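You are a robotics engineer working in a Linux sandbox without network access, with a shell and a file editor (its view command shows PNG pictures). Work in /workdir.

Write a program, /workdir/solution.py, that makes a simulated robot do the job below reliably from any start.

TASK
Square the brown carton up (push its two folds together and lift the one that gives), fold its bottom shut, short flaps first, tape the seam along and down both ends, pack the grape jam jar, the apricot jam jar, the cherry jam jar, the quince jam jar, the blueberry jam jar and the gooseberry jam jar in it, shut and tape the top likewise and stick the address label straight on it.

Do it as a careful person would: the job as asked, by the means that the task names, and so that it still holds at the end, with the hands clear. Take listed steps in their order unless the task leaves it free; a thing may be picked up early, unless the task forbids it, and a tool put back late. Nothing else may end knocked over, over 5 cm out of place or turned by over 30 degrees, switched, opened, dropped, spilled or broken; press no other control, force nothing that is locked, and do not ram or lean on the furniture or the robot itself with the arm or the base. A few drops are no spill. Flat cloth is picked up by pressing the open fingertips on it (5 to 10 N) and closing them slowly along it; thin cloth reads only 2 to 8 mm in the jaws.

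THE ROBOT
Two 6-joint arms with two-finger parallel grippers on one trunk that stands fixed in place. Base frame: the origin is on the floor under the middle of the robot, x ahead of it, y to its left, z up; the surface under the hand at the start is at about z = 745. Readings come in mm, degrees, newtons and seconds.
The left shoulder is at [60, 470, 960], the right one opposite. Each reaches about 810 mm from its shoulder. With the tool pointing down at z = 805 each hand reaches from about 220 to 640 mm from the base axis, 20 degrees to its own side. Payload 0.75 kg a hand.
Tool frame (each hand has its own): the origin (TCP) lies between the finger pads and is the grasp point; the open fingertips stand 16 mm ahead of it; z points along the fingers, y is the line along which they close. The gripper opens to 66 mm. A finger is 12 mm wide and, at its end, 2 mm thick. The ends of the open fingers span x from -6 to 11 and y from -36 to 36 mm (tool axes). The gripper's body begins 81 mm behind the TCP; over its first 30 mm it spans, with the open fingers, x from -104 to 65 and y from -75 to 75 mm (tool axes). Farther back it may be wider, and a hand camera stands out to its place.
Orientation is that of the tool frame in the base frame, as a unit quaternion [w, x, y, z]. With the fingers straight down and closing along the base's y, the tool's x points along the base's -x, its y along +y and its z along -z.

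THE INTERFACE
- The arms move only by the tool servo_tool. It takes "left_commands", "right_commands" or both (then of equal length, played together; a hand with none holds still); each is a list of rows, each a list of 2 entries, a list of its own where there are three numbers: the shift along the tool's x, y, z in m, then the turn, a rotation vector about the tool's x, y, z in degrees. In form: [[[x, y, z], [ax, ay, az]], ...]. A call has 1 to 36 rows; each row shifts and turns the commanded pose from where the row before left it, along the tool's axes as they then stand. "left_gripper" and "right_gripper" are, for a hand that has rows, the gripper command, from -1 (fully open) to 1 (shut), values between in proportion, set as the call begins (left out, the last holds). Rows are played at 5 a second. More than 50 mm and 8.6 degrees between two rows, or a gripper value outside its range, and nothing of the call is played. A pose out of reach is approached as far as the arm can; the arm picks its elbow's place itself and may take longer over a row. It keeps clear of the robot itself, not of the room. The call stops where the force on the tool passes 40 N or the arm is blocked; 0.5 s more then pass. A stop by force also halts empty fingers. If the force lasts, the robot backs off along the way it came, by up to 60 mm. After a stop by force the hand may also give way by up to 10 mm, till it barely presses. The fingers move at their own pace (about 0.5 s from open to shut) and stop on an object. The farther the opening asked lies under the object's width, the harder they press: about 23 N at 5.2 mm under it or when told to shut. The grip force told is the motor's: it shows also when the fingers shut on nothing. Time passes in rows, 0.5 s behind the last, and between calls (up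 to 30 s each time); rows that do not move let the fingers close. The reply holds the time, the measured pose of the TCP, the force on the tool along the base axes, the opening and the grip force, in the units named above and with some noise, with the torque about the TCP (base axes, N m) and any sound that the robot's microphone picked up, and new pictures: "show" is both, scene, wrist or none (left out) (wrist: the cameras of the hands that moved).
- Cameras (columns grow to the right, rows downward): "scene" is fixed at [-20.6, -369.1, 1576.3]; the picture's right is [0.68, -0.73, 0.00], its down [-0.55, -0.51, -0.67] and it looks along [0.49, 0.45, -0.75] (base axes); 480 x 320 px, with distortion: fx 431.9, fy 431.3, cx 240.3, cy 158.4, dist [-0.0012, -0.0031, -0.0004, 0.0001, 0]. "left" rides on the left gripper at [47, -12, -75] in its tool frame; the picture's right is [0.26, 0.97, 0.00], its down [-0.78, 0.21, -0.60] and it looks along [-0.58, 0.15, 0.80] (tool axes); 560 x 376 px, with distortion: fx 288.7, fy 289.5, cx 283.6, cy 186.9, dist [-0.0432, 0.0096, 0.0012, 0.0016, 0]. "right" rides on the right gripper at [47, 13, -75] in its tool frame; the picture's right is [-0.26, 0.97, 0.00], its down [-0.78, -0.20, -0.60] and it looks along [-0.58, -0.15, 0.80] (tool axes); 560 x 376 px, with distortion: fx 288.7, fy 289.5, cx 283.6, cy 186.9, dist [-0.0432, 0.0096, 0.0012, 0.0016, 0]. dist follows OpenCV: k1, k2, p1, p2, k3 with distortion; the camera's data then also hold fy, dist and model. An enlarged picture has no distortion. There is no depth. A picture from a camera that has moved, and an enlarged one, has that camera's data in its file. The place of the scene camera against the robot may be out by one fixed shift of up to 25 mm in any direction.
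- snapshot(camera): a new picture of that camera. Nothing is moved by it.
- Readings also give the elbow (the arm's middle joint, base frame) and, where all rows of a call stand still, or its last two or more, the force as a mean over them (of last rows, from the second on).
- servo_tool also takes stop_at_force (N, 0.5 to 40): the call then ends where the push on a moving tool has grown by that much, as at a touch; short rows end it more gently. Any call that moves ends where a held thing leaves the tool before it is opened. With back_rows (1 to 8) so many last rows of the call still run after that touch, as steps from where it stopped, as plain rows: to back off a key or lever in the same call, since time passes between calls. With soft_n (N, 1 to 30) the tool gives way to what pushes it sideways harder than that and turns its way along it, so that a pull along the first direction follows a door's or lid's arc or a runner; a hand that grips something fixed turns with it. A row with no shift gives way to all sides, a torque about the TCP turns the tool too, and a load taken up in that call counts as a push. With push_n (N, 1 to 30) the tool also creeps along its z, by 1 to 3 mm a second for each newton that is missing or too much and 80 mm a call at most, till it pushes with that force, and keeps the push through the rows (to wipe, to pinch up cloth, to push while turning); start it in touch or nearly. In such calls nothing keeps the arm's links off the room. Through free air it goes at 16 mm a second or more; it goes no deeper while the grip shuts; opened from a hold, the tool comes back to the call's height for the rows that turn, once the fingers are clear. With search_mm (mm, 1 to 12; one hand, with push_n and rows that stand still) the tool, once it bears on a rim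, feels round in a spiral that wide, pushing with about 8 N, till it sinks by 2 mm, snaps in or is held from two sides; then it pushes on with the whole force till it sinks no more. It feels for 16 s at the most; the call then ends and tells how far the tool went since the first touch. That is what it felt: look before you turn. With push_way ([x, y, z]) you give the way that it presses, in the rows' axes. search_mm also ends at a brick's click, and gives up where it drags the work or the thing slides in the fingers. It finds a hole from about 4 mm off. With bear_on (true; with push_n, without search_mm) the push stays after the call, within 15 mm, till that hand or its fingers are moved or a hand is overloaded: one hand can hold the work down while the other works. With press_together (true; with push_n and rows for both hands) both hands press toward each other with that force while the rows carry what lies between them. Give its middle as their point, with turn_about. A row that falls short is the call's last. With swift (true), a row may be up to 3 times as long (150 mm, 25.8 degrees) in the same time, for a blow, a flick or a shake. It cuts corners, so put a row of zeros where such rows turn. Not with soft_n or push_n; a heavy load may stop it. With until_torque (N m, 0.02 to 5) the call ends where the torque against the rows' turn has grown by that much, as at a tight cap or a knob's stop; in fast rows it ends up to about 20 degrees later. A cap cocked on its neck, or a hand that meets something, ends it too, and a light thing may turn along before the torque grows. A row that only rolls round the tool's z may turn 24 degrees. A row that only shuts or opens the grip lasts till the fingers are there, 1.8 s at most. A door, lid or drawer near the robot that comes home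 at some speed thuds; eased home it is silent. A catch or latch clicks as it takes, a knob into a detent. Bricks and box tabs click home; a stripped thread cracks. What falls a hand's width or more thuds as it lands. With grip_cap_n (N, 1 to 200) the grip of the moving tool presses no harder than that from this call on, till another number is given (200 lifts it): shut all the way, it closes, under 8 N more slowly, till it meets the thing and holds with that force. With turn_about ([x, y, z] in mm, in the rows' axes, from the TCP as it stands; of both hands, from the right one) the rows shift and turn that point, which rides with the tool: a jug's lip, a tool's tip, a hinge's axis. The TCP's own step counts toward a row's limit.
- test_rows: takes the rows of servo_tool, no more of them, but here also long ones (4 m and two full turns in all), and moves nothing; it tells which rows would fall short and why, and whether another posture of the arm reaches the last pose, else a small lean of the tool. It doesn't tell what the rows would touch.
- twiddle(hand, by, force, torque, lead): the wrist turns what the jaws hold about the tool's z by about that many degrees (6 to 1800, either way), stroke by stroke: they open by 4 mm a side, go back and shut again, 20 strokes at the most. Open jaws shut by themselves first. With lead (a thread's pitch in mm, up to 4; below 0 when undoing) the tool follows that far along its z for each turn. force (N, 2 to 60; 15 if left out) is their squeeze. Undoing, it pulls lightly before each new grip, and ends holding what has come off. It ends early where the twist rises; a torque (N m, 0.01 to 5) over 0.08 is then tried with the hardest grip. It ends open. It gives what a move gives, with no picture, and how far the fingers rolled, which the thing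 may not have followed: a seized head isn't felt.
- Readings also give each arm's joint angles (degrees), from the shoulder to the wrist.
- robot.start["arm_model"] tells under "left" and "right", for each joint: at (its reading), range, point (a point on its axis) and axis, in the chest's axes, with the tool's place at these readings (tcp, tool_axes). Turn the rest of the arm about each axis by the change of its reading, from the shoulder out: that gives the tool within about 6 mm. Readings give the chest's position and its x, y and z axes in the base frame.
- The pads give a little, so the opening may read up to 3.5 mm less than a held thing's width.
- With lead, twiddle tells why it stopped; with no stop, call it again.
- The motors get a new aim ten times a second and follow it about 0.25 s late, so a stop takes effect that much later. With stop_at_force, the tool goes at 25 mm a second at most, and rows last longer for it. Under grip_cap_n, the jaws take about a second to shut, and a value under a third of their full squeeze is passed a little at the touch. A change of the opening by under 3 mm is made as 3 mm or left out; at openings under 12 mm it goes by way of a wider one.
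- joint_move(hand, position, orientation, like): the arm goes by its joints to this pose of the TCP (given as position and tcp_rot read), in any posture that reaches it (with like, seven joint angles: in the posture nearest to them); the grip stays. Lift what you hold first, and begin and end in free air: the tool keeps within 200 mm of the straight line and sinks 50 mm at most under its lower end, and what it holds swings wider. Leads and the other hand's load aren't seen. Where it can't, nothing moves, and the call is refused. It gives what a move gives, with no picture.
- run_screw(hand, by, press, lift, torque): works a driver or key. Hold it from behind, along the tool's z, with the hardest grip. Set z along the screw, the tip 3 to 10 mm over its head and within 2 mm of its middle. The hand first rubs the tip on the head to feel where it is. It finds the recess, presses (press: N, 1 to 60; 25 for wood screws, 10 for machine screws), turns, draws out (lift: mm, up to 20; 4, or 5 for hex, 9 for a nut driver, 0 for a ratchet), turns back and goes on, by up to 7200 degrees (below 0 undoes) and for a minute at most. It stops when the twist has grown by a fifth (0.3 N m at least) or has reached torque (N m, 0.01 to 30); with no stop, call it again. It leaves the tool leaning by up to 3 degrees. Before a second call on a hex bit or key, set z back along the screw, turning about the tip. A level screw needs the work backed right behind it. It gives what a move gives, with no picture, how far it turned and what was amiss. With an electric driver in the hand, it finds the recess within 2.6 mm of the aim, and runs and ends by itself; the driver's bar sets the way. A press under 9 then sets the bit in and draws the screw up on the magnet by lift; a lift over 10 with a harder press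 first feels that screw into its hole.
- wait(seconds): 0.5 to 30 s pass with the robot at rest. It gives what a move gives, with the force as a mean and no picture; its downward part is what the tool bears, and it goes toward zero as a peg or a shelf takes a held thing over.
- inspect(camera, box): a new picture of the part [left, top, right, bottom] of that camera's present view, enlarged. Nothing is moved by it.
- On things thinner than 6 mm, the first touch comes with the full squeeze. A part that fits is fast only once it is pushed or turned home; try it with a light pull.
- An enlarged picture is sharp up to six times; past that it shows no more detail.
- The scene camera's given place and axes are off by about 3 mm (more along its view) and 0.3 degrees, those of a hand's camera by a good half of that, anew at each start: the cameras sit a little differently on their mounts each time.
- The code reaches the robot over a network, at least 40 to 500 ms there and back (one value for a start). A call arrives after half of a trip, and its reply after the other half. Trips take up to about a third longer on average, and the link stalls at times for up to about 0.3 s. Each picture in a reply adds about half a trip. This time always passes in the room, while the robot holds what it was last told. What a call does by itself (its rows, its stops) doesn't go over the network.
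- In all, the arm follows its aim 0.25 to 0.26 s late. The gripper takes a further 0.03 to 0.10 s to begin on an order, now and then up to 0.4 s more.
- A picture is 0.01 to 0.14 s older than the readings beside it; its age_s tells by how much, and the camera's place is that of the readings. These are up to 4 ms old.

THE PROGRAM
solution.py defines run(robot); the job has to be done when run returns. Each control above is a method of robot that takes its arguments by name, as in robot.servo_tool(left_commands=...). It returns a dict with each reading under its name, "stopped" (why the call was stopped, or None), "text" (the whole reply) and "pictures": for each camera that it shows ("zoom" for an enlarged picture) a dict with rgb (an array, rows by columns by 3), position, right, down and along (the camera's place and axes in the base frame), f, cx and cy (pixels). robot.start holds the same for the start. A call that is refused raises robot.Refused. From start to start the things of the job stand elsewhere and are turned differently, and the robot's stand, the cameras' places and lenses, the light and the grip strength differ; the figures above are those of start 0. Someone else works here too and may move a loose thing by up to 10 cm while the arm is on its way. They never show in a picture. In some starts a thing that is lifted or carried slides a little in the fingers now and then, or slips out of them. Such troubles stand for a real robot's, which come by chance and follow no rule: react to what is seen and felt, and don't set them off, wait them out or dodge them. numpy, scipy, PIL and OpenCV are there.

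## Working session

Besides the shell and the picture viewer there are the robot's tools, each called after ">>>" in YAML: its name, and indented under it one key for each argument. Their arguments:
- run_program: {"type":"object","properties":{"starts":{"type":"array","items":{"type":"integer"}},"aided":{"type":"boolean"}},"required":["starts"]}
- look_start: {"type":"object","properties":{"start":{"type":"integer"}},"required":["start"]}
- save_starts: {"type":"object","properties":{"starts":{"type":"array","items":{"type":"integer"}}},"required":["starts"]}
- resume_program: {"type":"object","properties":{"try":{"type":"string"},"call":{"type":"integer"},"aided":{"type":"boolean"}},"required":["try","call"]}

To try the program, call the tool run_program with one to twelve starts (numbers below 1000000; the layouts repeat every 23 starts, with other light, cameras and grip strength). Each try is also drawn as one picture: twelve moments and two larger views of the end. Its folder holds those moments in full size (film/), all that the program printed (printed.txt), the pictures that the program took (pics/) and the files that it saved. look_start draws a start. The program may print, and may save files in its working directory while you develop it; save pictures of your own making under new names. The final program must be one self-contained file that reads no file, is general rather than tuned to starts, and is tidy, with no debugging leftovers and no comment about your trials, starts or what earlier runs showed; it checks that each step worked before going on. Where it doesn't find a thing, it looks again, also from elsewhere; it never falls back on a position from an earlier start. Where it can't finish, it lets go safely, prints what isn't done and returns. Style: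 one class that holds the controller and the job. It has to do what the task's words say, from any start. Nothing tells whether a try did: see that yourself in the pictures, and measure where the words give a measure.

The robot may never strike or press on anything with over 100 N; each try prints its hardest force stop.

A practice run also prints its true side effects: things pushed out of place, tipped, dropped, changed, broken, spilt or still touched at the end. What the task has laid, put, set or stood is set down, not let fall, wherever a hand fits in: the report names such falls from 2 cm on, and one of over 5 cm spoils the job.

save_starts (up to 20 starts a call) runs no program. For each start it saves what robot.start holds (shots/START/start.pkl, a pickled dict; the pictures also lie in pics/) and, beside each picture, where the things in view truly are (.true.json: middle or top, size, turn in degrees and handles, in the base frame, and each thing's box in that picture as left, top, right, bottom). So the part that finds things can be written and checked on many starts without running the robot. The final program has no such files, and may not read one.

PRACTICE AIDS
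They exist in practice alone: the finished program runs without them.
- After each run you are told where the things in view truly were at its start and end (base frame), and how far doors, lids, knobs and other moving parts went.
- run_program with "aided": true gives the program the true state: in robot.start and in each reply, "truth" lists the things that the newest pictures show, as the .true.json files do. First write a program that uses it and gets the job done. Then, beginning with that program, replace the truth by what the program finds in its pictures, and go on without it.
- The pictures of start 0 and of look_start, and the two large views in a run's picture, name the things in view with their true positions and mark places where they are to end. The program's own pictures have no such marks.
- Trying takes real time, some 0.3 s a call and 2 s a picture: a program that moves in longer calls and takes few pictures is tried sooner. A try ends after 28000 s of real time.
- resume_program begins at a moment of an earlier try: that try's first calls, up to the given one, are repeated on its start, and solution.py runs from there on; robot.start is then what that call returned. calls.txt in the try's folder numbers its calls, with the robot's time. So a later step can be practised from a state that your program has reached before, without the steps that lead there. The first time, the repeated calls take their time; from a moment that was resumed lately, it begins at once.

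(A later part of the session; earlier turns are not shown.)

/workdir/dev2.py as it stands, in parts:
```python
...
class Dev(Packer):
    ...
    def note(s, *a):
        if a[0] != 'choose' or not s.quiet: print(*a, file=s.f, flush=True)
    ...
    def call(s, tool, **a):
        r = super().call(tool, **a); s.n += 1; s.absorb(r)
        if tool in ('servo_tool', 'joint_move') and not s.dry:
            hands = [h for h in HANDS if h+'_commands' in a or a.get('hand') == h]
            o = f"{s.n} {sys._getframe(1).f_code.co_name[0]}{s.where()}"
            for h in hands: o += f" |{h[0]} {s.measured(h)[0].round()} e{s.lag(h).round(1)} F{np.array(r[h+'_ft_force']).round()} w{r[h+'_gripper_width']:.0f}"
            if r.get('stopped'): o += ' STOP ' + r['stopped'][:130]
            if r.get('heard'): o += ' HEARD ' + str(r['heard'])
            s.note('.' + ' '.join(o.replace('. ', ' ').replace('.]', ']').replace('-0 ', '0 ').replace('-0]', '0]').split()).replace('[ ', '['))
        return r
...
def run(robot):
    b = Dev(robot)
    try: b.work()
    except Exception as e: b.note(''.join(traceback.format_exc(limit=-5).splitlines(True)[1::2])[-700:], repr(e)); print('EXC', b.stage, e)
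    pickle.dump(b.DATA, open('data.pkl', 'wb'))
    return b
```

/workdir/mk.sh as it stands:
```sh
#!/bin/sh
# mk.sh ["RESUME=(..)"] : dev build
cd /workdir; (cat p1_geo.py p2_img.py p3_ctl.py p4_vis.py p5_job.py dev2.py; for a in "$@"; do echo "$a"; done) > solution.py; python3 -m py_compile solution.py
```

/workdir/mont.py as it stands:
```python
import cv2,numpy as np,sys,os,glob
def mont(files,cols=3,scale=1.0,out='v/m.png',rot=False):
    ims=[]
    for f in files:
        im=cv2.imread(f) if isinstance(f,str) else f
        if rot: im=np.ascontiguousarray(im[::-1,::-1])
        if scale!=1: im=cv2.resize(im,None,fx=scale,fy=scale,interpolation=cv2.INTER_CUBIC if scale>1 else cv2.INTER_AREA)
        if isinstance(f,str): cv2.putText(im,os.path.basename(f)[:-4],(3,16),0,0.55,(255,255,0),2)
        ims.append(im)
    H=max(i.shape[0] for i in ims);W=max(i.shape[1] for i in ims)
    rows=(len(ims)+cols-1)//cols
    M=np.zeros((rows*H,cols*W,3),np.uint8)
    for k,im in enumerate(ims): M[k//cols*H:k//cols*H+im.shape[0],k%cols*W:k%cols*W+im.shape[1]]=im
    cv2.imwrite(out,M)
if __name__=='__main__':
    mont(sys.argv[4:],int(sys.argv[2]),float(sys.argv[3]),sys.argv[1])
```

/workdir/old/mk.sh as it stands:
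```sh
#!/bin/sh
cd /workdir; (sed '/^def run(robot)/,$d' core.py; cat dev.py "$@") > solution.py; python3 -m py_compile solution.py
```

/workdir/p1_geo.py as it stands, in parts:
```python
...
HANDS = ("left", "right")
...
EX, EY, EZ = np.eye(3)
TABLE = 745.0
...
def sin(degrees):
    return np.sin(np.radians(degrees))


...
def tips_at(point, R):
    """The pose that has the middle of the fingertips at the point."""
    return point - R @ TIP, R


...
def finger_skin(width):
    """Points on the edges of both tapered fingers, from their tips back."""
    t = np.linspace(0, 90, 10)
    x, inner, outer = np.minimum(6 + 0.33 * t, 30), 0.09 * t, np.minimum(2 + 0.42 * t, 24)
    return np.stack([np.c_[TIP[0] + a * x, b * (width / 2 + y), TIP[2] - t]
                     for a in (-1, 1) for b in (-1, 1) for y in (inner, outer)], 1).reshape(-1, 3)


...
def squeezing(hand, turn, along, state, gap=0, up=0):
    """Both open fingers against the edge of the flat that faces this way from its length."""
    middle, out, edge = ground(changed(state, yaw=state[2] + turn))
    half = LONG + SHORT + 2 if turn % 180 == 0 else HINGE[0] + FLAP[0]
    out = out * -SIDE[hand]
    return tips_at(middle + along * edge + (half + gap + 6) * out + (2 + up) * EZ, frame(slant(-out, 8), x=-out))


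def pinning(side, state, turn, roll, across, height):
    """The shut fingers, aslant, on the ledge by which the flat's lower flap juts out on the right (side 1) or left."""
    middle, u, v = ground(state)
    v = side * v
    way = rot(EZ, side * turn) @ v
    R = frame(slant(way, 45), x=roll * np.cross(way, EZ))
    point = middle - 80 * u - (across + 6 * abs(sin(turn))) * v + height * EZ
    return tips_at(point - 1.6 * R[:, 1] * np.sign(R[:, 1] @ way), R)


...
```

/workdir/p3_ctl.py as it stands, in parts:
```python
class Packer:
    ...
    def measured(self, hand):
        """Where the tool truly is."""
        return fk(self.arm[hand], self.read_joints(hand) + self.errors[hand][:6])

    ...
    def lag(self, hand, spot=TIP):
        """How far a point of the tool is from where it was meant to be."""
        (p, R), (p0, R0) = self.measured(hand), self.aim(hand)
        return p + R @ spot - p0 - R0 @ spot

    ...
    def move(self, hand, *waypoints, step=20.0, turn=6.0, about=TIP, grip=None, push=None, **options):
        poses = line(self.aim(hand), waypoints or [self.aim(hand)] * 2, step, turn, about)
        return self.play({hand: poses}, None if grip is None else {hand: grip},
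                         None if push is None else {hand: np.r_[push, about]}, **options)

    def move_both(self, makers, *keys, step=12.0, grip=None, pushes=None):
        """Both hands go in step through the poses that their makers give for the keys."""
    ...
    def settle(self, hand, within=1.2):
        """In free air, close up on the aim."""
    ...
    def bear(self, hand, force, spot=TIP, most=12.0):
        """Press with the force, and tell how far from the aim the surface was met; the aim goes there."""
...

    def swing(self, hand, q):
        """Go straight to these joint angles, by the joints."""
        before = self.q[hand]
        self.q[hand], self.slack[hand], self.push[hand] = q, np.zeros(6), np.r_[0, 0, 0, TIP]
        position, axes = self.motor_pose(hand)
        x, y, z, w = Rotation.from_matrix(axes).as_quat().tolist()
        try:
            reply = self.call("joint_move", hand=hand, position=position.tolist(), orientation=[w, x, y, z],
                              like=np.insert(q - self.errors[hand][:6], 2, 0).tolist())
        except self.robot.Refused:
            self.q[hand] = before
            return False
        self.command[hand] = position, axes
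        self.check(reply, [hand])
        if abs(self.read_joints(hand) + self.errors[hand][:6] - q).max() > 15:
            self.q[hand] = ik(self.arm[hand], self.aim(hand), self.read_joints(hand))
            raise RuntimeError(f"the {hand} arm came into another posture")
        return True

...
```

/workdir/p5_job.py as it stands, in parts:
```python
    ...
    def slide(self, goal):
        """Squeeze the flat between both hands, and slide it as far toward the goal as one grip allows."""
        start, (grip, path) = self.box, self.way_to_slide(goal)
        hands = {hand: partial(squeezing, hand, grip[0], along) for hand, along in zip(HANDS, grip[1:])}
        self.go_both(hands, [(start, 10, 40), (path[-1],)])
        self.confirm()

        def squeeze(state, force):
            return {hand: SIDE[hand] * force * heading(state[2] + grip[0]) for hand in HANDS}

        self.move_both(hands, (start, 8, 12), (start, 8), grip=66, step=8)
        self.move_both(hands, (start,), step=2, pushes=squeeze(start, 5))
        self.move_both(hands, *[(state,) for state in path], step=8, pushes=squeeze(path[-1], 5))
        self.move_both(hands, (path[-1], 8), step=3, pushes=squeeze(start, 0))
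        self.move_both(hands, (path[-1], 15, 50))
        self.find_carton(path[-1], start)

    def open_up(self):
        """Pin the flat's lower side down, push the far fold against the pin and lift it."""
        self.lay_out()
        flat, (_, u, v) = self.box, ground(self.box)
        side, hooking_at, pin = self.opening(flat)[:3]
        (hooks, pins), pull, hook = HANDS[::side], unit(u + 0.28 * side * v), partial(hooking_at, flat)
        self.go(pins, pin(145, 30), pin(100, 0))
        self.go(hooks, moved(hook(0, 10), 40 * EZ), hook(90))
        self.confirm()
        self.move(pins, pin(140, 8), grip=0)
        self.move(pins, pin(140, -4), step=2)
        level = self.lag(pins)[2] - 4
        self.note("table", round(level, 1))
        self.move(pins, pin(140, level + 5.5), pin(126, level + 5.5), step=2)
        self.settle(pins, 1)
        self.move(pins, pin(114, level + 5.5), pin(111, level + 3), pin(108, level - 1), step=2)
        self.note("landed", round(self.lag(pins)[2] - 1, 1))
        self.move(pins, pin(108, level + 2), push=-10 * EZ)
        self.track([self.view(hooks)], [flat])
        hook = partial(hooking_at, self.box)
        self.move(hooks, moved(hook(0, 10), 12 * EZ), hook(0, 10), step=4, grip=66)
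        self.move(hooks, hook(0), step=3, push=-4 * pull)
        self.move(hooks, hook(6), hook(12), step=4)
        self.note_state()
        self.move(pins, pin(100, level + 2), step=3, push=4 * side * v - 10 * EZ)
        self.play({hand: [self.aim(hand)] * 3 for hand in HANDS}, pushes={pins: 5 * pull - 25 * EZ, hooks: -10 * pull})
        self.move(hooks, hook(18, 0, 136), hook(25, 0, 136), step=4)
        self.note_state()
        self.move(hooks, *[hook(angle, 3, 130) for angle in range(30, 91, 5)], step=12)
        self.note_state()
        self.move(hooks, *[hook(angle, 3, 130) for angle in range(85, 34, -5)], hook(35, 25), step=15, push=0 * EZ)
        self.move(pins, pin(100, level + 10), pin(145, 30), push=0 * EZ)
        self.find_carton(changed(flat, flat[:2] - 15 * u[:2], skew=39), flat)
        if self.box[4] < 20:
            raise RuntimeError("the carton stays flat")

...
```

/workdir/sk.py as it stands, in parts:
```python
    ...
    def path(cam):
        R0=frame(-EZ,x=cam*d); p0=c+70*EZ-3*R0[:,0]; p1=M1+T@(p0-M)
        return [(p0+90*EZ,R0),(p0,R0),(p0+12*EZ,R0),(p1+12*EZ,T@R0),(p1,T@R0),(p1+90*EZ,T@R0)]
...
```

```bash
cd /workdir && grep -v '^\.' runs/097_start4/log.txt | cut -c1-220; grep '^\.' runs/097_start4/log.txt | sed -n 24,42p | cut -c1-200
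```

```text
== 0 finding the things
MARK 0 call 0 t0 cpu0
calibrated 2178 0.83 [[-0.15, -0.25, 0.18, 1.52, -1.37, -0.12, 0.34, 1.65, 0.43, -0.17, -0.12, -0.01, 1.18, -0.15], [-2.02, 0.26, 0.15, 3.04, 2.39, 3.49, -0.19, 1.01, -0.19, -0.02, -0.13, 0.0, -0.8, -0.6]]
  BOX 386 37 y0.4 r90 k2.0 [0 0 0 0|0 0 0 0]  guess same
== 1 opening the carton
MARK 1 call 47 t82 cpu8
GOAL [367.4  49.8   5. ] 10
WAY 67 2 [([372.0, 51.0, 8.0], (90, 100, 100))]
  BOX 386 37 y0.4 r90 k2.0 [0 0 0 0|0 0 0 0]  guess same
  BOX 386 46 y-3.9 r90 k2.0 [-0 0 0 0|0 0 0 0]  guess 367 50 y5.0 r90 k2.0 [0 0 0 0|0 0 0 0]
WAY 67 1 [([372.0, 46.0, 4.0], (90, 66, 66))]
  BOX 386 46 y-3.9 r90 k2.0 [-0 0 0 0|0 0 0 0]  guess same
  BOX 384 42 y-3.3 r90 k2.0 [0 0 0 0|-0 0 0 0]  guess 367 50 y5.0 r90 k2.0 [0 0 0 0|0 0 0 0]
WAY 69 2 [([370.0, 56.0, 5.0], (90, 66, 66))]
  BOX 384 42 y-3.3 r90 k2.0 [0 0 0 0|-0 0 0 0]  guess same
  BOX 382 37 y-1.7 r90 k2.0 [0 0 0 0|-0 0 0 0]  guess 367 50 y5.0 r90 k2.0 [0 0 0 0|0 0 0 0]
WAY 67 2 [([368.0, 51.0, 6.0], (90, 66, 66))]
  BOX 382 37 y-1.7 r90 k2.0 [0 0 0 0|-0 0 0 0]  guess same
  BOX 380 34 y-0.4 r90 k2.0 [0 0 0 0|-0 0 0 0]  guess 367 50 y5.0 r90 k2.0 [0 0 0 0|0 0 0 0]
WAY 67 2 [([366.0, 48.0, 8.0], (90, 66, 66))]
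  BOX 380 34 y-0.4 r90 k2.0 [0 0 0 0|-0 0 0 0]  guess same
  BOX 378 31 y-0.2 r90 k2.0 [-0 0 0 0|0 0 0 0]  guess 367 50 y5.0 r90 k2.0 [0 0 0 0|0 0 0 0]
WAY 67 2 [([364.0, 45.0, 8.0], (90, 66, 66))]
  BOX 378 31 y-0.2 r90 k2.0 [-0 0 0 0|0 0 0 0]  guess same
  BOX 377 27 y0.0 r90 k2.0 [-0 0 0 0|0 0 0 0]  guess 367 50 y5.0 r90 k2.0 [0 0 0 0|0 0 0 0]
WAY 84 3 [([363.0, 55.0, 8.0], (90, 66, 66))]
  BOX 377 27 y0.0 r90 k2.0 [-0 0 0 0|0 0 0 0]  guess same
  BOX 375 25 y0.6 r90 k2.0 [-0 0 0 0|0 0 0 0]  guess 367 50 y5.0 r90 k2.0 [0 0 0 0|0 0 0 0]
  File "solution.py", line 1669, in run
         ~~~~~~^^
    step()
  File "solution.py", line 1004, in open_up
    ~~~~~~~~~~~~^^
    raise RuntimeError("the flat carton won't slide into place")
 RuntimeError("the flat carton won't slide into place")
.42 s park:815 |r [289 -401 1056] e[-0.8 -0.9 -4 ] F[1 0 -5] w66
.43 s look:885 |l [302 159 982] e[-1.5 3.4 2 ] F[-5 7 -2] w66
.45 s look:885 |r [303 -85 984] e[-1.1 -3.1 3.5] F[-6 -8 -2] w66
.48 s slide:989 |l [287 173 807] e[1.5 -3.9 4.7] F[1 0 3] w66
.49 s slide:989 |r [288 -99 809] e[0.8 4.1 6.7] F[0 2 4] w66
.53 p slide:995 |l [285 175 763] e[-0.6 0.2 0.4] F[-1 -1 0] w66 |r [286 -102 764] e[-1.5 -1.2 1.2] F[-3 -3 0] w66
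.54 p slide:996 |l [285 164 763] e[-0.2 -2.4 0.7] F[2 2 -1] w66 |r [286 -92 762] e[-1.6 0.6 0 ] F[0 -4 0] w66
.55 p slide:997 |l [255 167 764] e[-1.1 -3.6 2.1] F[-2 3 0] w66 |r [276 -82 764] e[-3.3 6.6 1.9] F[2 3 -2] w66
.56 p slide:998 |l [256 177 762] e[0.6 -1.1 -0.3] F[2 -3 -2] w66 |r [280 -97 762] e[0.1 -0.5 -0.5] F[0 0 -1] w66
.57 p slide:999 |l [255 187 812] e[-0.5 2 -0.6] F[-4 4 0] w66 |r [279 -105 811] e[-1.1 -1.6 -1.2] F[0 0 -3] w66
.58 s look:885 |l [282 169 975] e[-2.5 0.8 -5.7] F[-1 0 -5] w66
.60 s look:885 |r [285 -71 973] e[1.2 -2.3 -7.8] F[0 2 -5] w66
.63 s slide:989 |l [331 186 808] e[2 -3.5 6 ] F[1 -1 3] w66
.64 s slide:989 |r [311 -85 810] e[0.9 4 7.6] F[0 2 3] w66
.68 p slide:995 |l [330 189 764] e[1 1.4 1.2] F[1 -1 -1] w66 |r [311 -86 765] e[0.6 1.6 2.3] F[0 2 0] w66
.69 p slide:996 |l [327 173 765] e[-1.1 -6.7 2.4] F[2 -2 -2] w66 |r [309 -73 766] e[-1.8 5.8 3.3] F[-1 0 0] w66
.70 p slide:997 |l [291 168 765] e[0.5 -5.8 3.1] F[3 -4 -1] w66 |r [308 -79 765] e[-4.8 6 2.1] F[0 0 -2] w66
.71 p slide:998 |l [289 182 762] e[-1 1 0] F[-3 3 -1] w66 |r [313 -92 762] e[-0.5 0.7 0 ] F[2 4 -3] w66
.72 p slide:999 |l [289 188 812] e[0.3 -0.1 -0.4] F[1 0 0] w66 |r [314 -101 810] e[-0.5 -1 -2.2] F[-1 0 -3] w66
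```

```bash
cd /workdir && python3 - <<'E'
s=open('p3_ctl.py').read()
s=s.replace('''    def swing(self, hand, q):''','''    def feel_table(self, hand):
        """Touch the table with the fingertips, and correct the height of the arm's model by what is felt."""
        self.bear(hand, -9 * EZ, most=7)
        (p, R), (side, shoulder, base) = self.measured(hand), self.arm[hand]
        error = (p + finger_skin(self.last[hand + "_gripper_width"]) @ R.T)[:, 2].min() - TABLE
        self.note("table", hand, round(error, 1))
        if abs(error) > 8:
            raise RuntimeError(f"the {hand} hand doesn't find the table")
        self.arm[hand] = side, shoulder - error * EZ, base

    def swing(self, hand, q):''')
open('p3_ctl.py','w').write(s)
s=open('p5_job.py').read()
s=s.replace('''        self.move_both(hands, (start, 8, 12), (start, 8), grip=66, step=8)
        self.move_both(hands, (start,), step=2, pushes=squeeze(start, 5))''','''        self.move_both(hands, (start, 9, 12), (start, 9), grip=66, step=8)
        for hand in HANDS:
            self.feel_table(hand)
        self.move_both(hands, (start, 9), pushes=squeeze(start, 0))
        self.move_both(hands, (start,), step=2, pushes=squeeze(start, 6))''')
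s=s.replace("squeeze(path[-1], 5)","squeeze(path[-1], 6)")
s=s.replace('''        self.move(pins, pin(140, 8), grip=0)
        self.move(pins, pin(140, -4), step=2)
        level = self.lag(pins)[2] - 4
        self.note("table", round(level, 1))
        self.move(pins, pin(140, level + 5.5), pin(126, level + 5.5), step=2)
        self.settle(pins, 1)
        self.move(pins, pin(114, level + 5.5), pin(111, level + 3), pin(108, level - 1), step=2)
        self.note("landed", round(self.lag(pins)[2] - 1, 1))
        self.move(pins, pin(108, level + 2), push=-10 * EZ)''','''        self.move(pins, pin(140, 8), pin(140, 0), grip=0, step=5)
        self.feel_table(pins)
        self.move(pins, pin(140, 5.5), pin(126, 5.5), step=2, push=0 * EZ)
        self.settle(pins, 1)
        self.move(pins, pin(114, 5.5), pin(111, 3), pin(108, -1), step=2)
        self.note("landed", round(self.lag(pins)[2] - 1, 1))
        self.move(pins, pin(108, 2), push=-10 * EZ)''')
s=s.replace("pin(100, level + 2)","pin(100, 2)").replace("pin(100, level + 10)","pin(100, 10)")
open('p5_job.py','w').write(s)
s=open('p1_geo.py').read()
s=s.replace("(half + gap + 6) * out + (2 + up) * EZ","(half + gap + 6) * out + (0.5 + up) * EZ")
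open('p1_geo.py','w').write(s)
E
grep -n "def slide" -A22 sk.py old/*.py 2>/dev/null | head -40; ./mk.sh "RESUME=('097_start4',1)"
```

```text
(no output)
```

>>> resume_program:
  try: "097_start4"
  call: 47
  aided: true

```text
start 4: the program ran to its end; ended at 151 s after 35 calls; force stops 0; side effects: jam carton back is still touched; jam carton front bottom is still touched; picture: runs/098_start4/film.png
truly, at the start (base frame, mm): grape jam jar middle [544.0, 383.0, 783.0], turned 126.0 degrees; brown carton inside top [317.0, -5.0, 818.0], turned 0.0 degrees; apricot jam jar middle [503.0, 463.0, 783.0], turned 104.0 degrees; cherry jam jar middle [467.0, 342.0, 783.0], turned 138.0 degrees; quince jam jar middle [425.0, 422.0, 783.0], turned 113.0 degrees; blueberry jam jar middle [389.0, 301.0, 783.0], turned 118.0 degrees; gooseberry jam jar middle [347.0, 381.0, 783.0], turned 130.0 degrees; address label middle [443.0, -176.0, 820.0], turned -87.0 degrees; brown carton left wall middle [286.0, 37.0, 753.0], turned to 2.0 degrees (shut 90.0, open 0.0); brown carton left bottom flap middle [287.0, -43.0, 753.0], turned to 0.0 degrees (shut 90.0, open 0.0); brown carton left top flap middle [286.0, 116.0, 753.0], turned to 0.0 degrees (shut 90.0, open 0.0); brown carton front bottom flap middle [317.0, -47.0, 747.0], turned to 0.0 degrees (shut 90.0, open 0.0); brown carton front top flap middle [316.0, 121.0, 747.0], turned to 0.0 degrees (shut 90.0, open 0.0); brown carton back wall middle [456.0, 38.0, 756.0], turned to 178.0 degrees (shut 90.0, open 0.0); brown carton back bottom flap middle [457.0, -46.0, 756.0], turned to 0.0 degrees (shut 90.0, open 0.0); brown carton back top flap middle [456.0, 121.0, 756.0], turned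 to 0.0 degrees (shut 90.0, open 0.0)
truly, at the end (base frame, mm): brown carton middle [295.0, 55.0, 747.0], turned 3.0 degrees; grape jam jar middle [544.0, 383.0, 783.0], turned 126.0 degrees; brown carton inside top [298.0, 13.0, 819.0], turned 3.0 degrees; apricot jam jar middle [503.0, 463.0, 783.0], turned 104.0 degrees; cherry jam jar middle [467.0, 342.0, 783.0], turned 138.0 degrees; quince jam jar middle [425.0, 422.0, 783.0], turned 113.0 degrees; blueberry jam jar middle [389.0, 301.0, 783.0], turned 118.0 degrees; gooseberry jam jar middle [347.0, 381.0, 783.0], turned 130.0 degrees; address label middle [443.0, -176.0, 820.0], turned -87.0 degrees; brown carton front bottom flap middle [300.0, -29.0, 747.0], turned to -0.0 degrees (shut 90.0, open 0.0); brown carton left bottom flap middle [268.0, -27.0, 766.0], turned to -1.3 degrees (shut 90.0, open 0.0); brown carton right wall middle [464.0, 64.0, 762.0], turned to 12.2 degrees (shut 90.0, open 0.0); brown carton right bottom flap middle [468.0, -16.0, 762.0], turned to -0.0 degrees (shut 90.0, open 0.0); brown carton back wall middle [432.0, 62.0, 780.0], turned to 167.8 degrees (shut 90.0, open 0.0); brown carton back bottom flap middle [436.0, -21.0, 780.0], turned to 0.0 degrees (shut 90.0, open 0.0); brown carton left wall middle [263.0, 53.0, 765.0], turned to 12.2 degrees (shut 90.0, open 0.0)
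truly, parts that move: brown carton left wall turns from 90 (shut) to 0 (open) degrees: 2 at the start, 2 to 12.2 on the way, 12.2 at the end; brown carton left bottom flap turns from 90 (shut) to 0 (open) degrees: 0 at the start, -1.7 to 0.1 on the way, -1.3 at the end; brown carton left top flap turns from 90 (shut) to 0 (open) degrees: 0 at the start, 0 to 0.1 on the way, 0.1 at the end; brown carton front bottom flap turns from 90 (shut) to 0 (open) degrees: 0 at the start, 0 to 0 on the way, -0 at the end; brown carton front top flap turns from 90 (shut) to 0 (open) degrees: 0 at the start, 0 to 0.1 on the way, 0.1 at the end; brown carton back wall turns from 90 (shut) to 0 (open) degrees: 178 at the start, 167.8 to 178 on the way, 167.8 at the end; brown carton back bottom flap turns from 90 (shut) to 0 (open) degrees: 0 at the start, 0 to 0 on the way, 0 at the end; brown carton back top flap turns from 90 (shut) to 0 (open) degrees: 0 at the start, 0 to 0 on the way, 0 at the end
EXC opening the carton the right hand fell short
```

```bash
cd /workdir && cat runs/098_start4/log.txt | cut -c1-170; tail -3 runs/098_start4/calls.txt | cut -c1-400
```

```text
== 1 opening the carton
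MARK 1 call 47 t82 cpu0
GOAL [367.4  49.8   5. ] 10
WAY 69 2 [([372.0, 51.0, 8.0], (90, 66, 100))]
.48 s slide:999 |l [322 173 807] e[2.3 -3.8 6.1] F[2 -1 3] w66
.49 s slide:999 |r [288 -99 807] e[0.5 4.2 6.2] F[-1 1 3] w66
  BOX 386 37 y0.4 r90 k2.0 [0 0 0 0|0 0 0 0]  guess same
.53 p slide:1005 |l [319 177 762] e[-0.2 1.1 1.1] F[-1 1 0] w66 |r [287 -102 762] e[0 -0.4 1.1] F[0 0 -1] w66
.54 p bear:685 |l [320 177 760] e[0.2 1.4 -0.6] F[-1 0 4] w66
table left -0.9
.55 p bear:685 |r [285 -104 760] e[-2.2 -2.2 -0.9] F[-3 -5 2] w66
table right -1.4
.56 p slide:1008 |l [320 176 761] e[0.1 0.5 0 ] F[-2 0 0] w66 |r [287 -103 761] e[-0.8 -1.4 -0.1] F[-2 -3 -2] w66
.57 p slide:1009 |l [319 164 761] e[-0.5 -2.5 0.6] F[1 2 -1] w66 |r [288 -92 762] e[0.4 1 0.8] F[2 0 -1] w66
.58 p slide:1010 |l [290 172 762] e[-0.2 -1.4 0.9] F[3 0 -2] w66 |r [277 -86 762] e[-2.1 2.5 1.2] F[1 -1 -1] w66
.59 p slide:1011 |l [289 183 761] e[-0.5 1.5 -0.4] F[1 0 -3] w66 |r [281 -96 761] e[0.8 0 -0.2] F[2 4 -3] w66
.60 p slide:1012 |l [288 189 810] e[-0.8 0.8 -0.6] F[-1 2 -1] w66 |r [281 -104 810] e[0.1 -1 -0.6] F[1 1 -2] w66
.61 s look:895 |l [285 171 975] e[0.4 2.4 -5.7] F[0 0 -5] w66
.63 s look:895 |r [286 -72 974] e[1.6 -2.7 -6.4] F[1 0 -4] w66
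  BOX 367 52 y4.8 r90 k2.0 [0 0 0 -0|0 0 0 0]  guess 367 50 y5.0 r90 k2.0 [0 0 0 0|0 0 0 0]
.66 s open_up:1021 |r [298 -107 791] e[0.7 4.6 6.1] F[0 0 4] w66
.67 s open_up:1022 |l [519 30 814] e[-1.5 -0.6 6 ] F[-12 7 4] w66
  BOX 367 52 y4.8 r90 k2.2 [0 -0 0 -0|0 0 0 0]  guess same
.71 p open_up:1024 |r [297 -107 756] e[0 0 0.6] F[-1 0 -2] w0
.72 p bear:685 |r [297 -109 754] e[-0.1 -1.9 -1.2] F[0 0 2] w0
table right -3.7
.73 p open_up:1026 |r [296 -92 762] e[-0.1 0.2 0.9] F[-1 1 0] w0
.74 p open_up:1028 |r [297 -75 759] e[3.3 0.2 4.7] F[-3 -5 5] w0
landed 3.7
.75 p open_up:1030 |r [297 -75 759] e[2.8 -0.3 1.6] F[1 0 4] w0
  BOX 368 57 y2.5 r90 k2.1 [-0 -0 0 -1|0 0 0 0]  guess 367 52 y4.8 r90 k2.0 [0 0 0 -0|0 0 0 0]
.78 p open_up:1033 |l [522 31 770] e[1.3 0.9 1.7] F[-1 0 1] w66
.79 p open_up:1034 |l [511 30 769] e[-0.1 -0.1 0.6] F[4 1 -1] w66
.80 p open_up:1035 |l [507 30 795] e[-1.3 -0.1 -2.2] F[1 3 -2] w66
  state 364 59 y3.1 r90 k12.1 [-0 -0 0 -1|0 0 0 0] z19 p0
.82 p open_up:1037 |r [296 -73 759] e[2 -6.3 1.7] F[-3 -5 10] w0
  File "solution.py", line 1675, in work
    ~~~~^^
    self.move(pins, pin(100, 2), step=3, push=4 * side * v - 10 * EZ)
  File "solution.py", line 650, in move
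           ~~~~~~~~~^^^^^^^^^^^^^^^^^^^^^^^^^^^^^^^^^^^^^^^^^^^^^^^^^^^^^^^
                     ^^^^^^^^^^^^^^^^^^^^^^^^^^^^^^^^^^^^^^^^^^^^^^^^^^^^^^^^^^^^^^^^
    self.check(reply, paths)
  File "solution.py", line 612, in check
RuntimeError: the right hand fell short
 RuntimeError('the right hand fell short')
80 148.5 s servo_tool
81 148.9 s snapshot
82 150.4 s servo_tool
```

```bash
cd /workdir && python3 - <<'E'
s=open('p1_geo.py').read()
s=s.replace('''    point = middle - 80 * u - (across + 6 * abs(sin(turn))) * v + height * EZ
    return tips_at(point - 1.6 * R[:, 1] * np.sign(R[:, 1] @ way), R)''','''    return tips_at(middle - 80 * u - (across + 1 + 6 * abs(sin(turn))) * v + (height + 1.4) * EZ, R)''')
open('p1_geo.py','w').write(s)
s=open('dev2.py').read()
s=s.replace("            if r.get('heard'):","            if 'out of reach' in r['text']: o += ' TEXT ' + r['text'][r['text'].find('out of reach')-20:][:260].replace('\\n', ' ')\n            if r.get('heard'):")
s=s.replace("b.note(''.join(traceback.format_exc(limit=-5).splitlines(True)[1::2])[-700:], repr(e))","b.note('EXC', '/'.join(f'{x.name}:{x.lineno}' for x in traceback.extract_tb(e.__traceback__)[2:]), repr(e))")
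open('dev2.py','w').write(s)
E
./mk.sh "RESUME=('097_start4',1)"; grep -n "pin" old/e19.py | head -40
```

```text
5:    o=choose(b,'right',[(a,k) for a in (0,-10,10,-20,20,-30,30) for k in (1,-1)],lambda a,k:[pin_pose(A+90*ex-y*ey,ey,a,k) for y in (140,100)],width=0)
6:    g=lambda y,z:pin_pose(A+90*ex-y*ey+z*EZ+dr,ey,*o)
```

>>> resume_program:
  try: "097_start4"
  call: 47
  aided: true

```text
start 4: the program ran to its end; ended at 410 s after 167 calls; force stops 0; side effects: none; picture: runs/099_start4/film.png
truly, at the start (base frame, mm): grape jam jar middle [544.0, 383.0, 783.0], turned 126.0 degrees; brown carton inside top [317.0, -5.0, 818.0], turned 0.0 degrees; apricot jam jar middle [503.0, 463.0, 783.0], turned 104.0 degrees; cherry jam jar middle [467.0, 342.0, 783.0], turned 138.0 degrees; quince jam jar middle [425.0, 422.0, 783.0], turned 113.0 degrees; blueberry jam jar middle [389.0, 301.0, 783.0], turned 118.0 degrees; gooseberry jam jar middle [347.0, 381.0, 783.0], turned 130.0 degrees; address label middle [443.0, -176.0, 820.0], turned -87.0 degrees; brown carton left wall middle [286.0, 37.0, 753.0], turned to 2.0 degrees (shut 90.0, open 0.0); brown carton left bottom flap middle [287.0, -43.0, 753.0], turned to 0.0 degrees (shut 90.0, open 0.0); brown carton left top flap middle [286.0, 116.0, 753.0], turned to 0.0 degrees (shut 90.0, open 0.0); brown carton front bottom flap middle [317.0, -47.0, 747.0], turned to 0.0 degrees (shut 90.0, open 0.0); brown carton front top flap middle [316.0, 121.0, 747.0], turned to 0.0 degrees (shut 90.0, open 0.0); brown carton back wall middle [456.0, 38.0, 756.0], turned to 178.0 degrees (shut 90.0, open 0.0); brown carton back bottom flap middle [457.0, -46.0, 756.0], turned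 to 0.0 degrees (shut 90.0, open 0.0); brown carton back top flap middle [456.0, 121.0, 756.0], turned to 0.0 degrees (shut 90.0, open 0.0)
truly, at the end (base frame, mm): brown carton middle [278.0, -54.0, 864.0], turned -5.0 degrees; grape jam jar middle [544.0, 383.0, 783.0], turned 126.0 degrees; brown carton inside top [284.0, 17.0, 906.0], turned -5.0 degrees; apricot jam jar middle [503.0, 463.0, 783.0], turned 104.0 degrees; cherry jam jar middle [467.0, 342.0, 783.0], turned 138.0 degrees; quince jam jar middle [425.0, 422.0, 783.0], turned 113.0 degrees; blueberry jam jar middle [389.0, 301.0, 783.0], turned 118.0 degrees; gooseberry jam jar middle [347.0, 381.0, 783.0], turned 130.0 degrees; address label middle [443.0, -176.0, 820.0], turned -87.0 degrees; brown carton front bottom flap middle [278.0, -55.0, 948.0], turned to -1.2 degrees (shut 90.0, open 0.0); brown carton back bottom flap middle [349.0, 71.0, 948.0], turned to -1.3 degrees (shut 90.0, open 0.0); brown carton left bottom flap middle [212.0, 18.0, 944.0], turned to -1.0 degrees (shut 90.0, open 0.0); brown carton right bottom flap middle [410.0, 1.0, 944.0], turned to 8.7 degrees (shut 90.0, open 0.0); brown carton back wall middle [349.0, 70.0, 864.0], turned to 115.7 degrees (shut 90.0, open 0.0); brown carton left wall middle [212.0, 17.0, 864.0], turned to 64.3 degrees (shut 90.0, open 0.0); brown carton right wall middle [415.0, -2.0, 864.0], turned to 64.3 degrees (shut 90.0, open 0.0)
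truly, parts that move: brown carton left wall turns from 90 (shut) to 0 (open) degrees: 2 at the start, 2 to 125 on the way, 64.3 at the end; brown carton left bottom flap turns from 90 (shut) to 0 (open) degrees: 0 at the start, -2.1 to 0 on the way, -1 at the end; brown carton left top flap turns from 90 (shut) to 0 (open) degrees: 0 at the start, -0.6 to 0 on the way, -0.5 at the end; brown carton front bottom flap turns from 90 (shut) to 0 (open) degrees: 0 at the start, -1.5 to 1.5 on the way, -1.2 at the end; brown carton front top flap turns from 90 (shut) to 0 (open) degrees: 0 at the start, 0 to 1.2 on the way, 0.9 at the end; brown carton back wall turns from 90 (shut) to 0 (open) degrees: 178 at the start, 55 to 178 on the way, 115.7 at the end; brown carton back bottom flap turns from 90 (shut) to 0 (open) degrees: 0 at the start, -13.9 to 0.8 on the way, -1.3 at the end; brown carton back top flap turns from 90 (shut) to 0 (open) degrees: 0 at the start, -0.7 to 1.6 on the way, 0 at the end
EXC shutting and taping its bottom a short flap stays up
```

```bash
cd /workdir && sed -n '22,$p' runs/099_start4/log.txt | cut -c1-400 | head -70
```

```text
  BOX 370 49 y4.7 r90 k2.0 [0 0 0 -0|0 0 0 0]  guess 367 50 y5.0 r90 k2.0 [0 0 0 0|0 0 0 0]
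.68 s open_up:1020 |r [301 -111 794] e[0.5 3.7 6.6] F[0 2 2] w66
.69 s open_up:1021 |l [521 48 814] e[-1.2 -0.1 5.9] F[-11 7 3] w66
  BOX 370 50 y4.7 r90 k2.2 [0 -0 0 -0|0 0 0 0]  guess same
.73 p open_up:1023 |r [300 -110 758] e[0.2 -0.5 0.6] F[-1 -1 -1] w0
.74 p bear:684 |r [299 -112 756] e[-0.4 -2.6 -1.8] F[-1 -1 2] w0
.75 p bear:689 |r [299 -112 753] e[-0.7 -3.2 -3.2] F[0 -1 2] w0
.76 p bear:689 |r [300 -111 752] e[0.6 -1.7 -0.7] F[0 -1 6] w0
table right -5.6
.77 p open_up:1025 |r [300 -96 764] e[1 -0.7 0.3] F[1 1 0] w0
.78 p settle:679 |r [300 -96 763] e[1.6 -0.8 -0.2] F[2 1 -2] w0
.79 p settle:679 |r [298 -95 764] e[-0.4 -0.2 0.4] F[-2 -1 -1] w0
.80 p open_up:1027 |r [301 -76 761] e[4.3 1 4 ] F[2 2 1] w0
landed 3.0
.81 p open_up:1029 |r [300 -77 760] e[3.3 0 0.2] F[0 -1 6] w0
  BOX 371 56 y1.9 r90 k2.1 [-0 -0 0 -1|0 0 0 0]  guess 370 49 y4.7 r90 k2.0 [0 0 0 -0|0 0 0 0]
.84 p open_up:1032 |l [524 48 771] e[0.9 0.4 2.6] F[-5 3 2] w66
.85 p open_up:1033 |l [513 46 768] e[0.1 -0.3 -0.1] F[3 1 -2] w66
.86 p open_up:1034 |l [509 47 795] e[-0.9 0.6 -2.7] F[4 1 -3] w66
  state 366 57 y2.7 r90 k12.7 [-0 -0 0 -1|0 0 0 0] z19 p-0
.88 p open_up:1036 |r [295 -69 760] e[-1.5 0.8 0.4] F[-3 -5 6] w0
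.89 p open_up:1037 |l [508 46 795] e[-1.8 -0.4 -3 ] F[15 -2 -4] w66 |r [295 -69 760] e[-1.3 0.8 0 ] F[-4 -3 19] w0
.90 p open_up:1038 |l [494 41 830] e[-1.7 -5.4 4.8] F[3 5 0] w66
  state 358 57 y2.8 r90 k28.7 [0 -0 0 -1|0 0 0 0] z37 p-0
.92 p open_up:1040 |l [353 29 898] e[-24.2 -13.3 -0.4] F[2 1 -2] w66
  state 285 51 y2.7 r92 k99.8 [2 -0 0 -1|0 0 2 0] z74 p0
.94 p open_up:1042 |l [513 47 850] e[0.5 0.4 1.2] F[-4 2 0] w66
.95 p open_up:1043 |r [300 -116 785] e[0 -1.7 -2.3] F[2 2 -2] w0
.96 s look:894 |l [275 166 1022] e[3.1 -1.4 -0.5] F[6 -7 2] w66
.98 s look:894 |r [304 -147 871] e[0.9 2.4 -1.9] F[6 5 -6] w0
.99 s look:894 |r [272 -74 1024] e[0.6 -2.6 1.9] F[-4 -9 -4] w0
.100 p look:896 |r [273 -73 1026] e[1.1 -1.6 3.7] F[-4 -7 -2] w66
  BOX 350 52 y3.3 r90 k39.8 [-0 -0 0 -1|0 0 2 0]  guess 355 48 y4.7 r90 k39.0 [0 0 0 -0|0 0 0 0]
== 2 standing it up
MARK 2 call 102 t190 cpu3
.103 s carry:1060 |r [310 -90 943] e[-0.6 2.6 -1.4] F[6 5 -3] w66
.104 s carry:1060 |r [314 -91 882] e[2.6 1.5 6.9] F[2 2 4] w66
  BOX 350 52 y3.3 r90 k39.8 [-0 -0 0 -1|0 0 2 0]  guess same
.108 p carry:1062 |r [326 -27 845] e[-0.2 -1.2 1 ] F[-1 -2 -1] w60
.109 p carry:1063 |r [328 -27 845] e[1.8 -1.3 1.4] F[1 -1 0] w3
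.110 p carry:1065 |r [317 43 999] e[10.2 13.5 50.8] F[1 1 22] w2
.111 p carry:1066 |r [318 44 996] e[11.2 14.9 56.4] F[7 10 28] w2
  state 383 83 y73.0 r9 k54.1 [-0 -0 -8 -1|0 0 1 0] z172 p12
.113 p carry:1068 |r [318 44 995] e[11.5 14.6 55.4] F[6 9 27] w30
.114 p carry:1069 |r [305 10 1019] e[3.4 -1.2 1.2] F[1 1 1] w30
.115 s look:894 |l [304 204 1144] e[-1 -1.2 -5.5] F[0 0 -5] w66
.116 s look:894 |l [278 166 1099] e[1.6 1.5 5.9] F[1 -2 4] w66
.118 s look:894 |r [263 -140 1048] e[2.9 1.1 -2.9] F[5 12 3] w30
.119 s look:894 |r [274 -76 1167] e[-2.3 -2 4 ] F[-7 -12 -10] w30
.120 s look:894 |r [278 -72 1090] e[1 2 -2.5] F[6 12 6] w30
.121 p look:896 |r [278 -72 1090] e[0.9 1.7 -3 ] F[6 12 5] w66
  BOX 376 100 y75.7 r-1 k55.1 [-0 0 0 -1|0 0 1 -1]  guess 360 45 y73.7 r0 k39.8 [-0 -0 0 -1|0 0 2 0]
== 3 squaring it
MARK 3 call 123 t230 cpu4
.124 s carry:1060 |l [328 155 1021] e[-1.1 -1.6 5.7] F[-1 0 2] w66
  BOX 376 100 y75.7 r-1 k55.1 [-0 0 0 -1|0 1 1 -1]  guess same
.128 p carry:1062 |l [329 157 940] e[-0.7 1.2 0.4] F[-2 3 -1] w60
.129 p carry:1063 |l [328 157 941] e[-1.4 0.6 0.6] F[-3 3 0] w2
.130 p carry:1065 |l [338 163 949] e[0.1 1.3 0.9] F[-2 2 -2] w2
.131 p carry:1066 |l [339 162 945] e[1.5 0.1 4.9] F[1 0 5] w2
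  state 374 101 y67.7 r1 k54.9 [-0 0 -1 -1|0 1 -1 -1] z124 p2
.133 p carry:1068 |l [339 162 945] e[1.2 0.2 5 ] F[-2 3 0] w30
.134 p carry:1069 |l [338 163 1019] e[0 0.7 -0.8] F[2 -2 1] w30
.135 s look:894 |l [294 216 1093] e[0.7 -3.1 0 ] F[6 -6 3] w30
.136 p look:896 |l [293 216 1093] e[0.7 -2.9 -0.2] F[2 -2 2] w66
.138 s look:894 |r [294 -23 1098] e[1.8 -3.6 4.9] F[-6 -14 -8] w66
  BOX 383 103 y68.0 r5 k54.5 [-0 0 -1 -1|0 0 -1 -1]  guess 376 100 y67.7 r0 k55.1 [-0 0 0 -1|0 0 1 -1]
.141 s square_up:1094 |l [387 322 893] e[3.6 -0.7 4.5] F[1 0 3] w66
.142 s square_up:1094 |r [384 -116 1035] e[0.8 1.1 -3.4] F[9 5 0] w66
.143 s square_up:1094 |r [387 -117 896] e[4.3 -0.6 7.6] F[1 -1 3] w66
```

```bash
cd /workdir && sed -n '92,$p' runs/099_start4/log.txt | grep -v -E "look:|carry:" | cut -c1-190; ls runs/099_start4/pics | tail -62 | tr '\n' ' ' | cut -c1-300; ls runs/099_start4/pics | grep -E "scene.png"| tr '\n' ' '
```

```text
  BOX 383 103 y68.0 r5 k54.5 [-0 0 -1 -1|0 1 -1 -1]  guess 383 103 y68.0 r0 k54.5 [-0 0 -1 -1|0 0 -1 -1]
.147 p square_up:1096 |l [383 257 891] e[0.3 -0.3 2.2] F[0 1 1] w26 |r [384 -52 889] e[1.3 -0.3 0.2] F[4 1 -2] w26
.148 p square_up:1097 |l [383 197 889] e[3.9 3.6 0.8] F[2 1 1] w25 |r [390 8 889] e[3.2 -3.6 0.6] F[-3 -4 -1] w26
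  state 386 106 y46.8 r0 k125.0 [-0 0 -1 -1|0 1 -1 -1] z119 p-0
.150 p square_up:1099 |l [382 281 888] e[-0.5 0.9 -0.5] F[1 0 -3] w25 |r [383 -75 888] e[-0.4 -0.6 -0.1] F[0 -1 -1] w26
  BOX 383 106 y57.2 r-0 k85.1 [-0 0 -1 -1|1 1 -1 -0]  guess 383 103 y55.0 r0 k90.0 [-0 0 -1 -1|0 1 -1 -1]
== 4 placing it
MARK 4 call 160 t300 cpu4
  BOX 383 106 y57.2 r0 k85.0 [-0 0 -1 -1|1 1 -1 -0]  guess same
  state 325 18 y-31.3 r-0 k76.0 [-0 0 -1 -1|1 1 0 -0] z122 p2
  BOX 328 15 y-31.1 r-0 k75.6 [-0 0 -1 -1|1 1 -1 -0]  guess 335 5 y-31.5 r0 k85.1 [-0 0 -1 -1|1 1 -1 -0]
  BOX 328 15 y-31.1 r0 k75.6 [-0 0 -1 -1|1 1 -1 -0]  guess same
  state 336 10 y-31.0 r0 k75.0 [-0 0 -1 -1|1 1 -1 -0] z119 p-0
  BOX 336 10 y-31.0 r0 k75.0 [-0 0 -1 -1|1 1 -1 -0]  guess 335 5 y-31.5 r0 k75.6 [-0 0 -1 -1|1 1 -1 -0]
== 5 shutting and taping its bottom
MARK 5 call 196 t364 cpu5
.197 s crease_short_flaps:1129 |l [246 68 1028] e[1.7 -0.1 2.8] F[3 -5 3] w66
.198 s crease_short_flaps:1129 |r [418 -53 1031] e[-3.7 0.5 5.8] F[-11 -9 -4] w66
  BOX 336 10 y-31.0 r0 k75.0 [-0 0 -1 -1|1 1 -1 -0]  guess same
.202 p crease_short_flaps:1131 |l [258 61 984] e[0.5 0.8 -1.1] F[1 -2 0] w44 |r [410 -48 985] e[0.3 -0.9 -0.5] F[4 4 0] w44
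.203 p crease_short_flaps:1135 |l [281 47 977] e[-3.3 2.3 -2.7] F[-2 4 -4] w44
.204 p crease_short_flaps:1135 |r [394 -39 977] e[10.2 -8.3 -1.5] F[1 -2 -2] w44
.205 p crease_short_flaps:1136 |l [279 46 1018] e[-2.6 0.1 -2.1] F[0 1 -2] w44 |r [390 -34 1018] e[3.1 -1.5 -2.2] F[3 3 0] w44 HEARD thud
  BOX 314 8 y-4.9 r-0 k64.4 [-1 9 -1 -1|1 1 -1 -0]  guess 336 10 y-31.0 r0 k75.0 [-0 55 -1 55|1 1 -1 -0]
EXC close_end:1300/shut_flaps:1159/crease_short_flaps:1139 RuntimeError('a short flap stays up')
159_scene.json 159_scene.png 164_left.json 164_left.png 167_right.json 167_right.png 168_scene.json 168_scene.png 172_left.json 172_left.png 173_right.json 173_right.png 174_scene.json 174_scene.png 177_scene.json 177_scene.png 184_left.json 184_left.png 189_right.json 189_right.png 190_scene.json 1
061_scene.png 067_scene.png 086_scene.png 092_scene.png 106_scene.png 111_scene.png 115_scene.png 117_scene.png 127_scene.png 132_scene.png 138_scene.png 150_scene.png 154_scene.png 159_scene.png 168_scene.png 174_scene.png 177_scene.png 190_scene.png 194_scene.png 199_scene.png 209_scene.png 213_scene.png 218_scene.png 226_scene.png 231_scene.png 244_scene.png 
```

```bash
cd /workdir/runs/099_start4/pics && python3 ../../../mont.py ../../../v/m.png 3 1 117_scene.png 127_scene.png 132_scene.png 213_scene.png 231_scene.png 244_scene.png
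```

```text
(no output)
```

View /workdir/v/m.png

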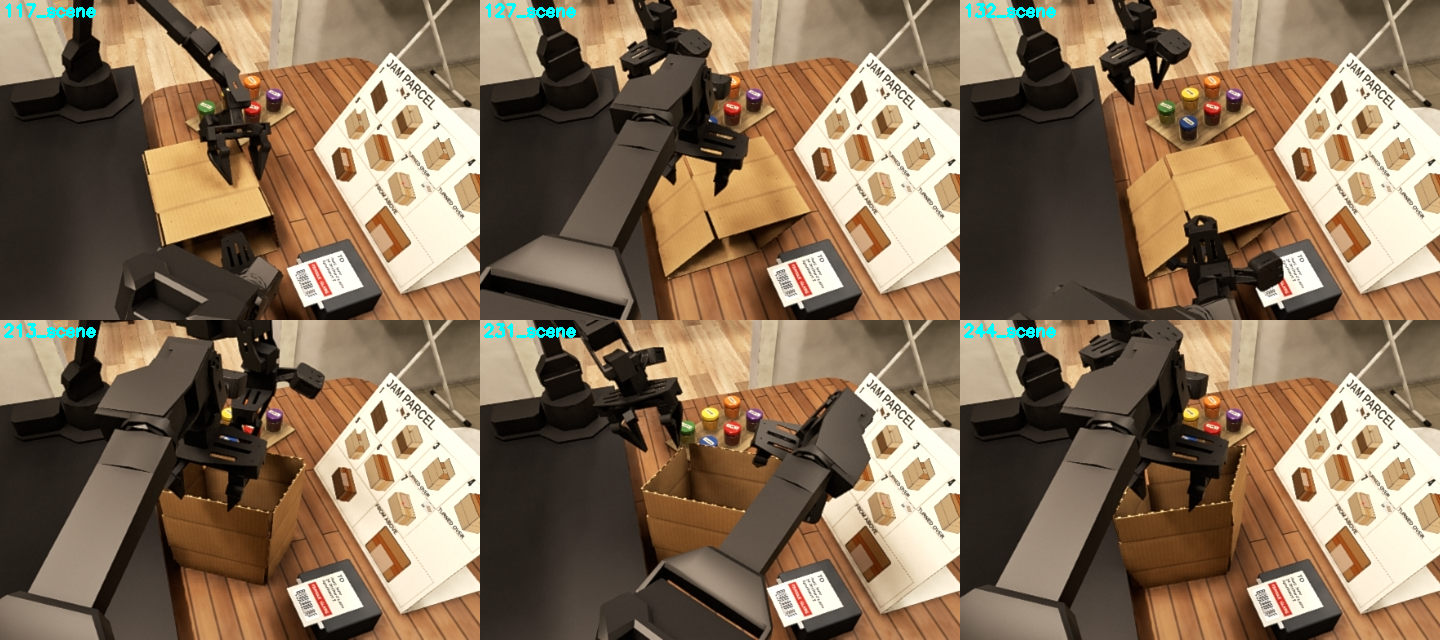

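```bash
cd /workdir/runs/099_start4/pics && python3 ../../../mont.py ../../../v/m.png 2 1.4 138_scene.png 199_scene.png
```

```text
(no output)
```

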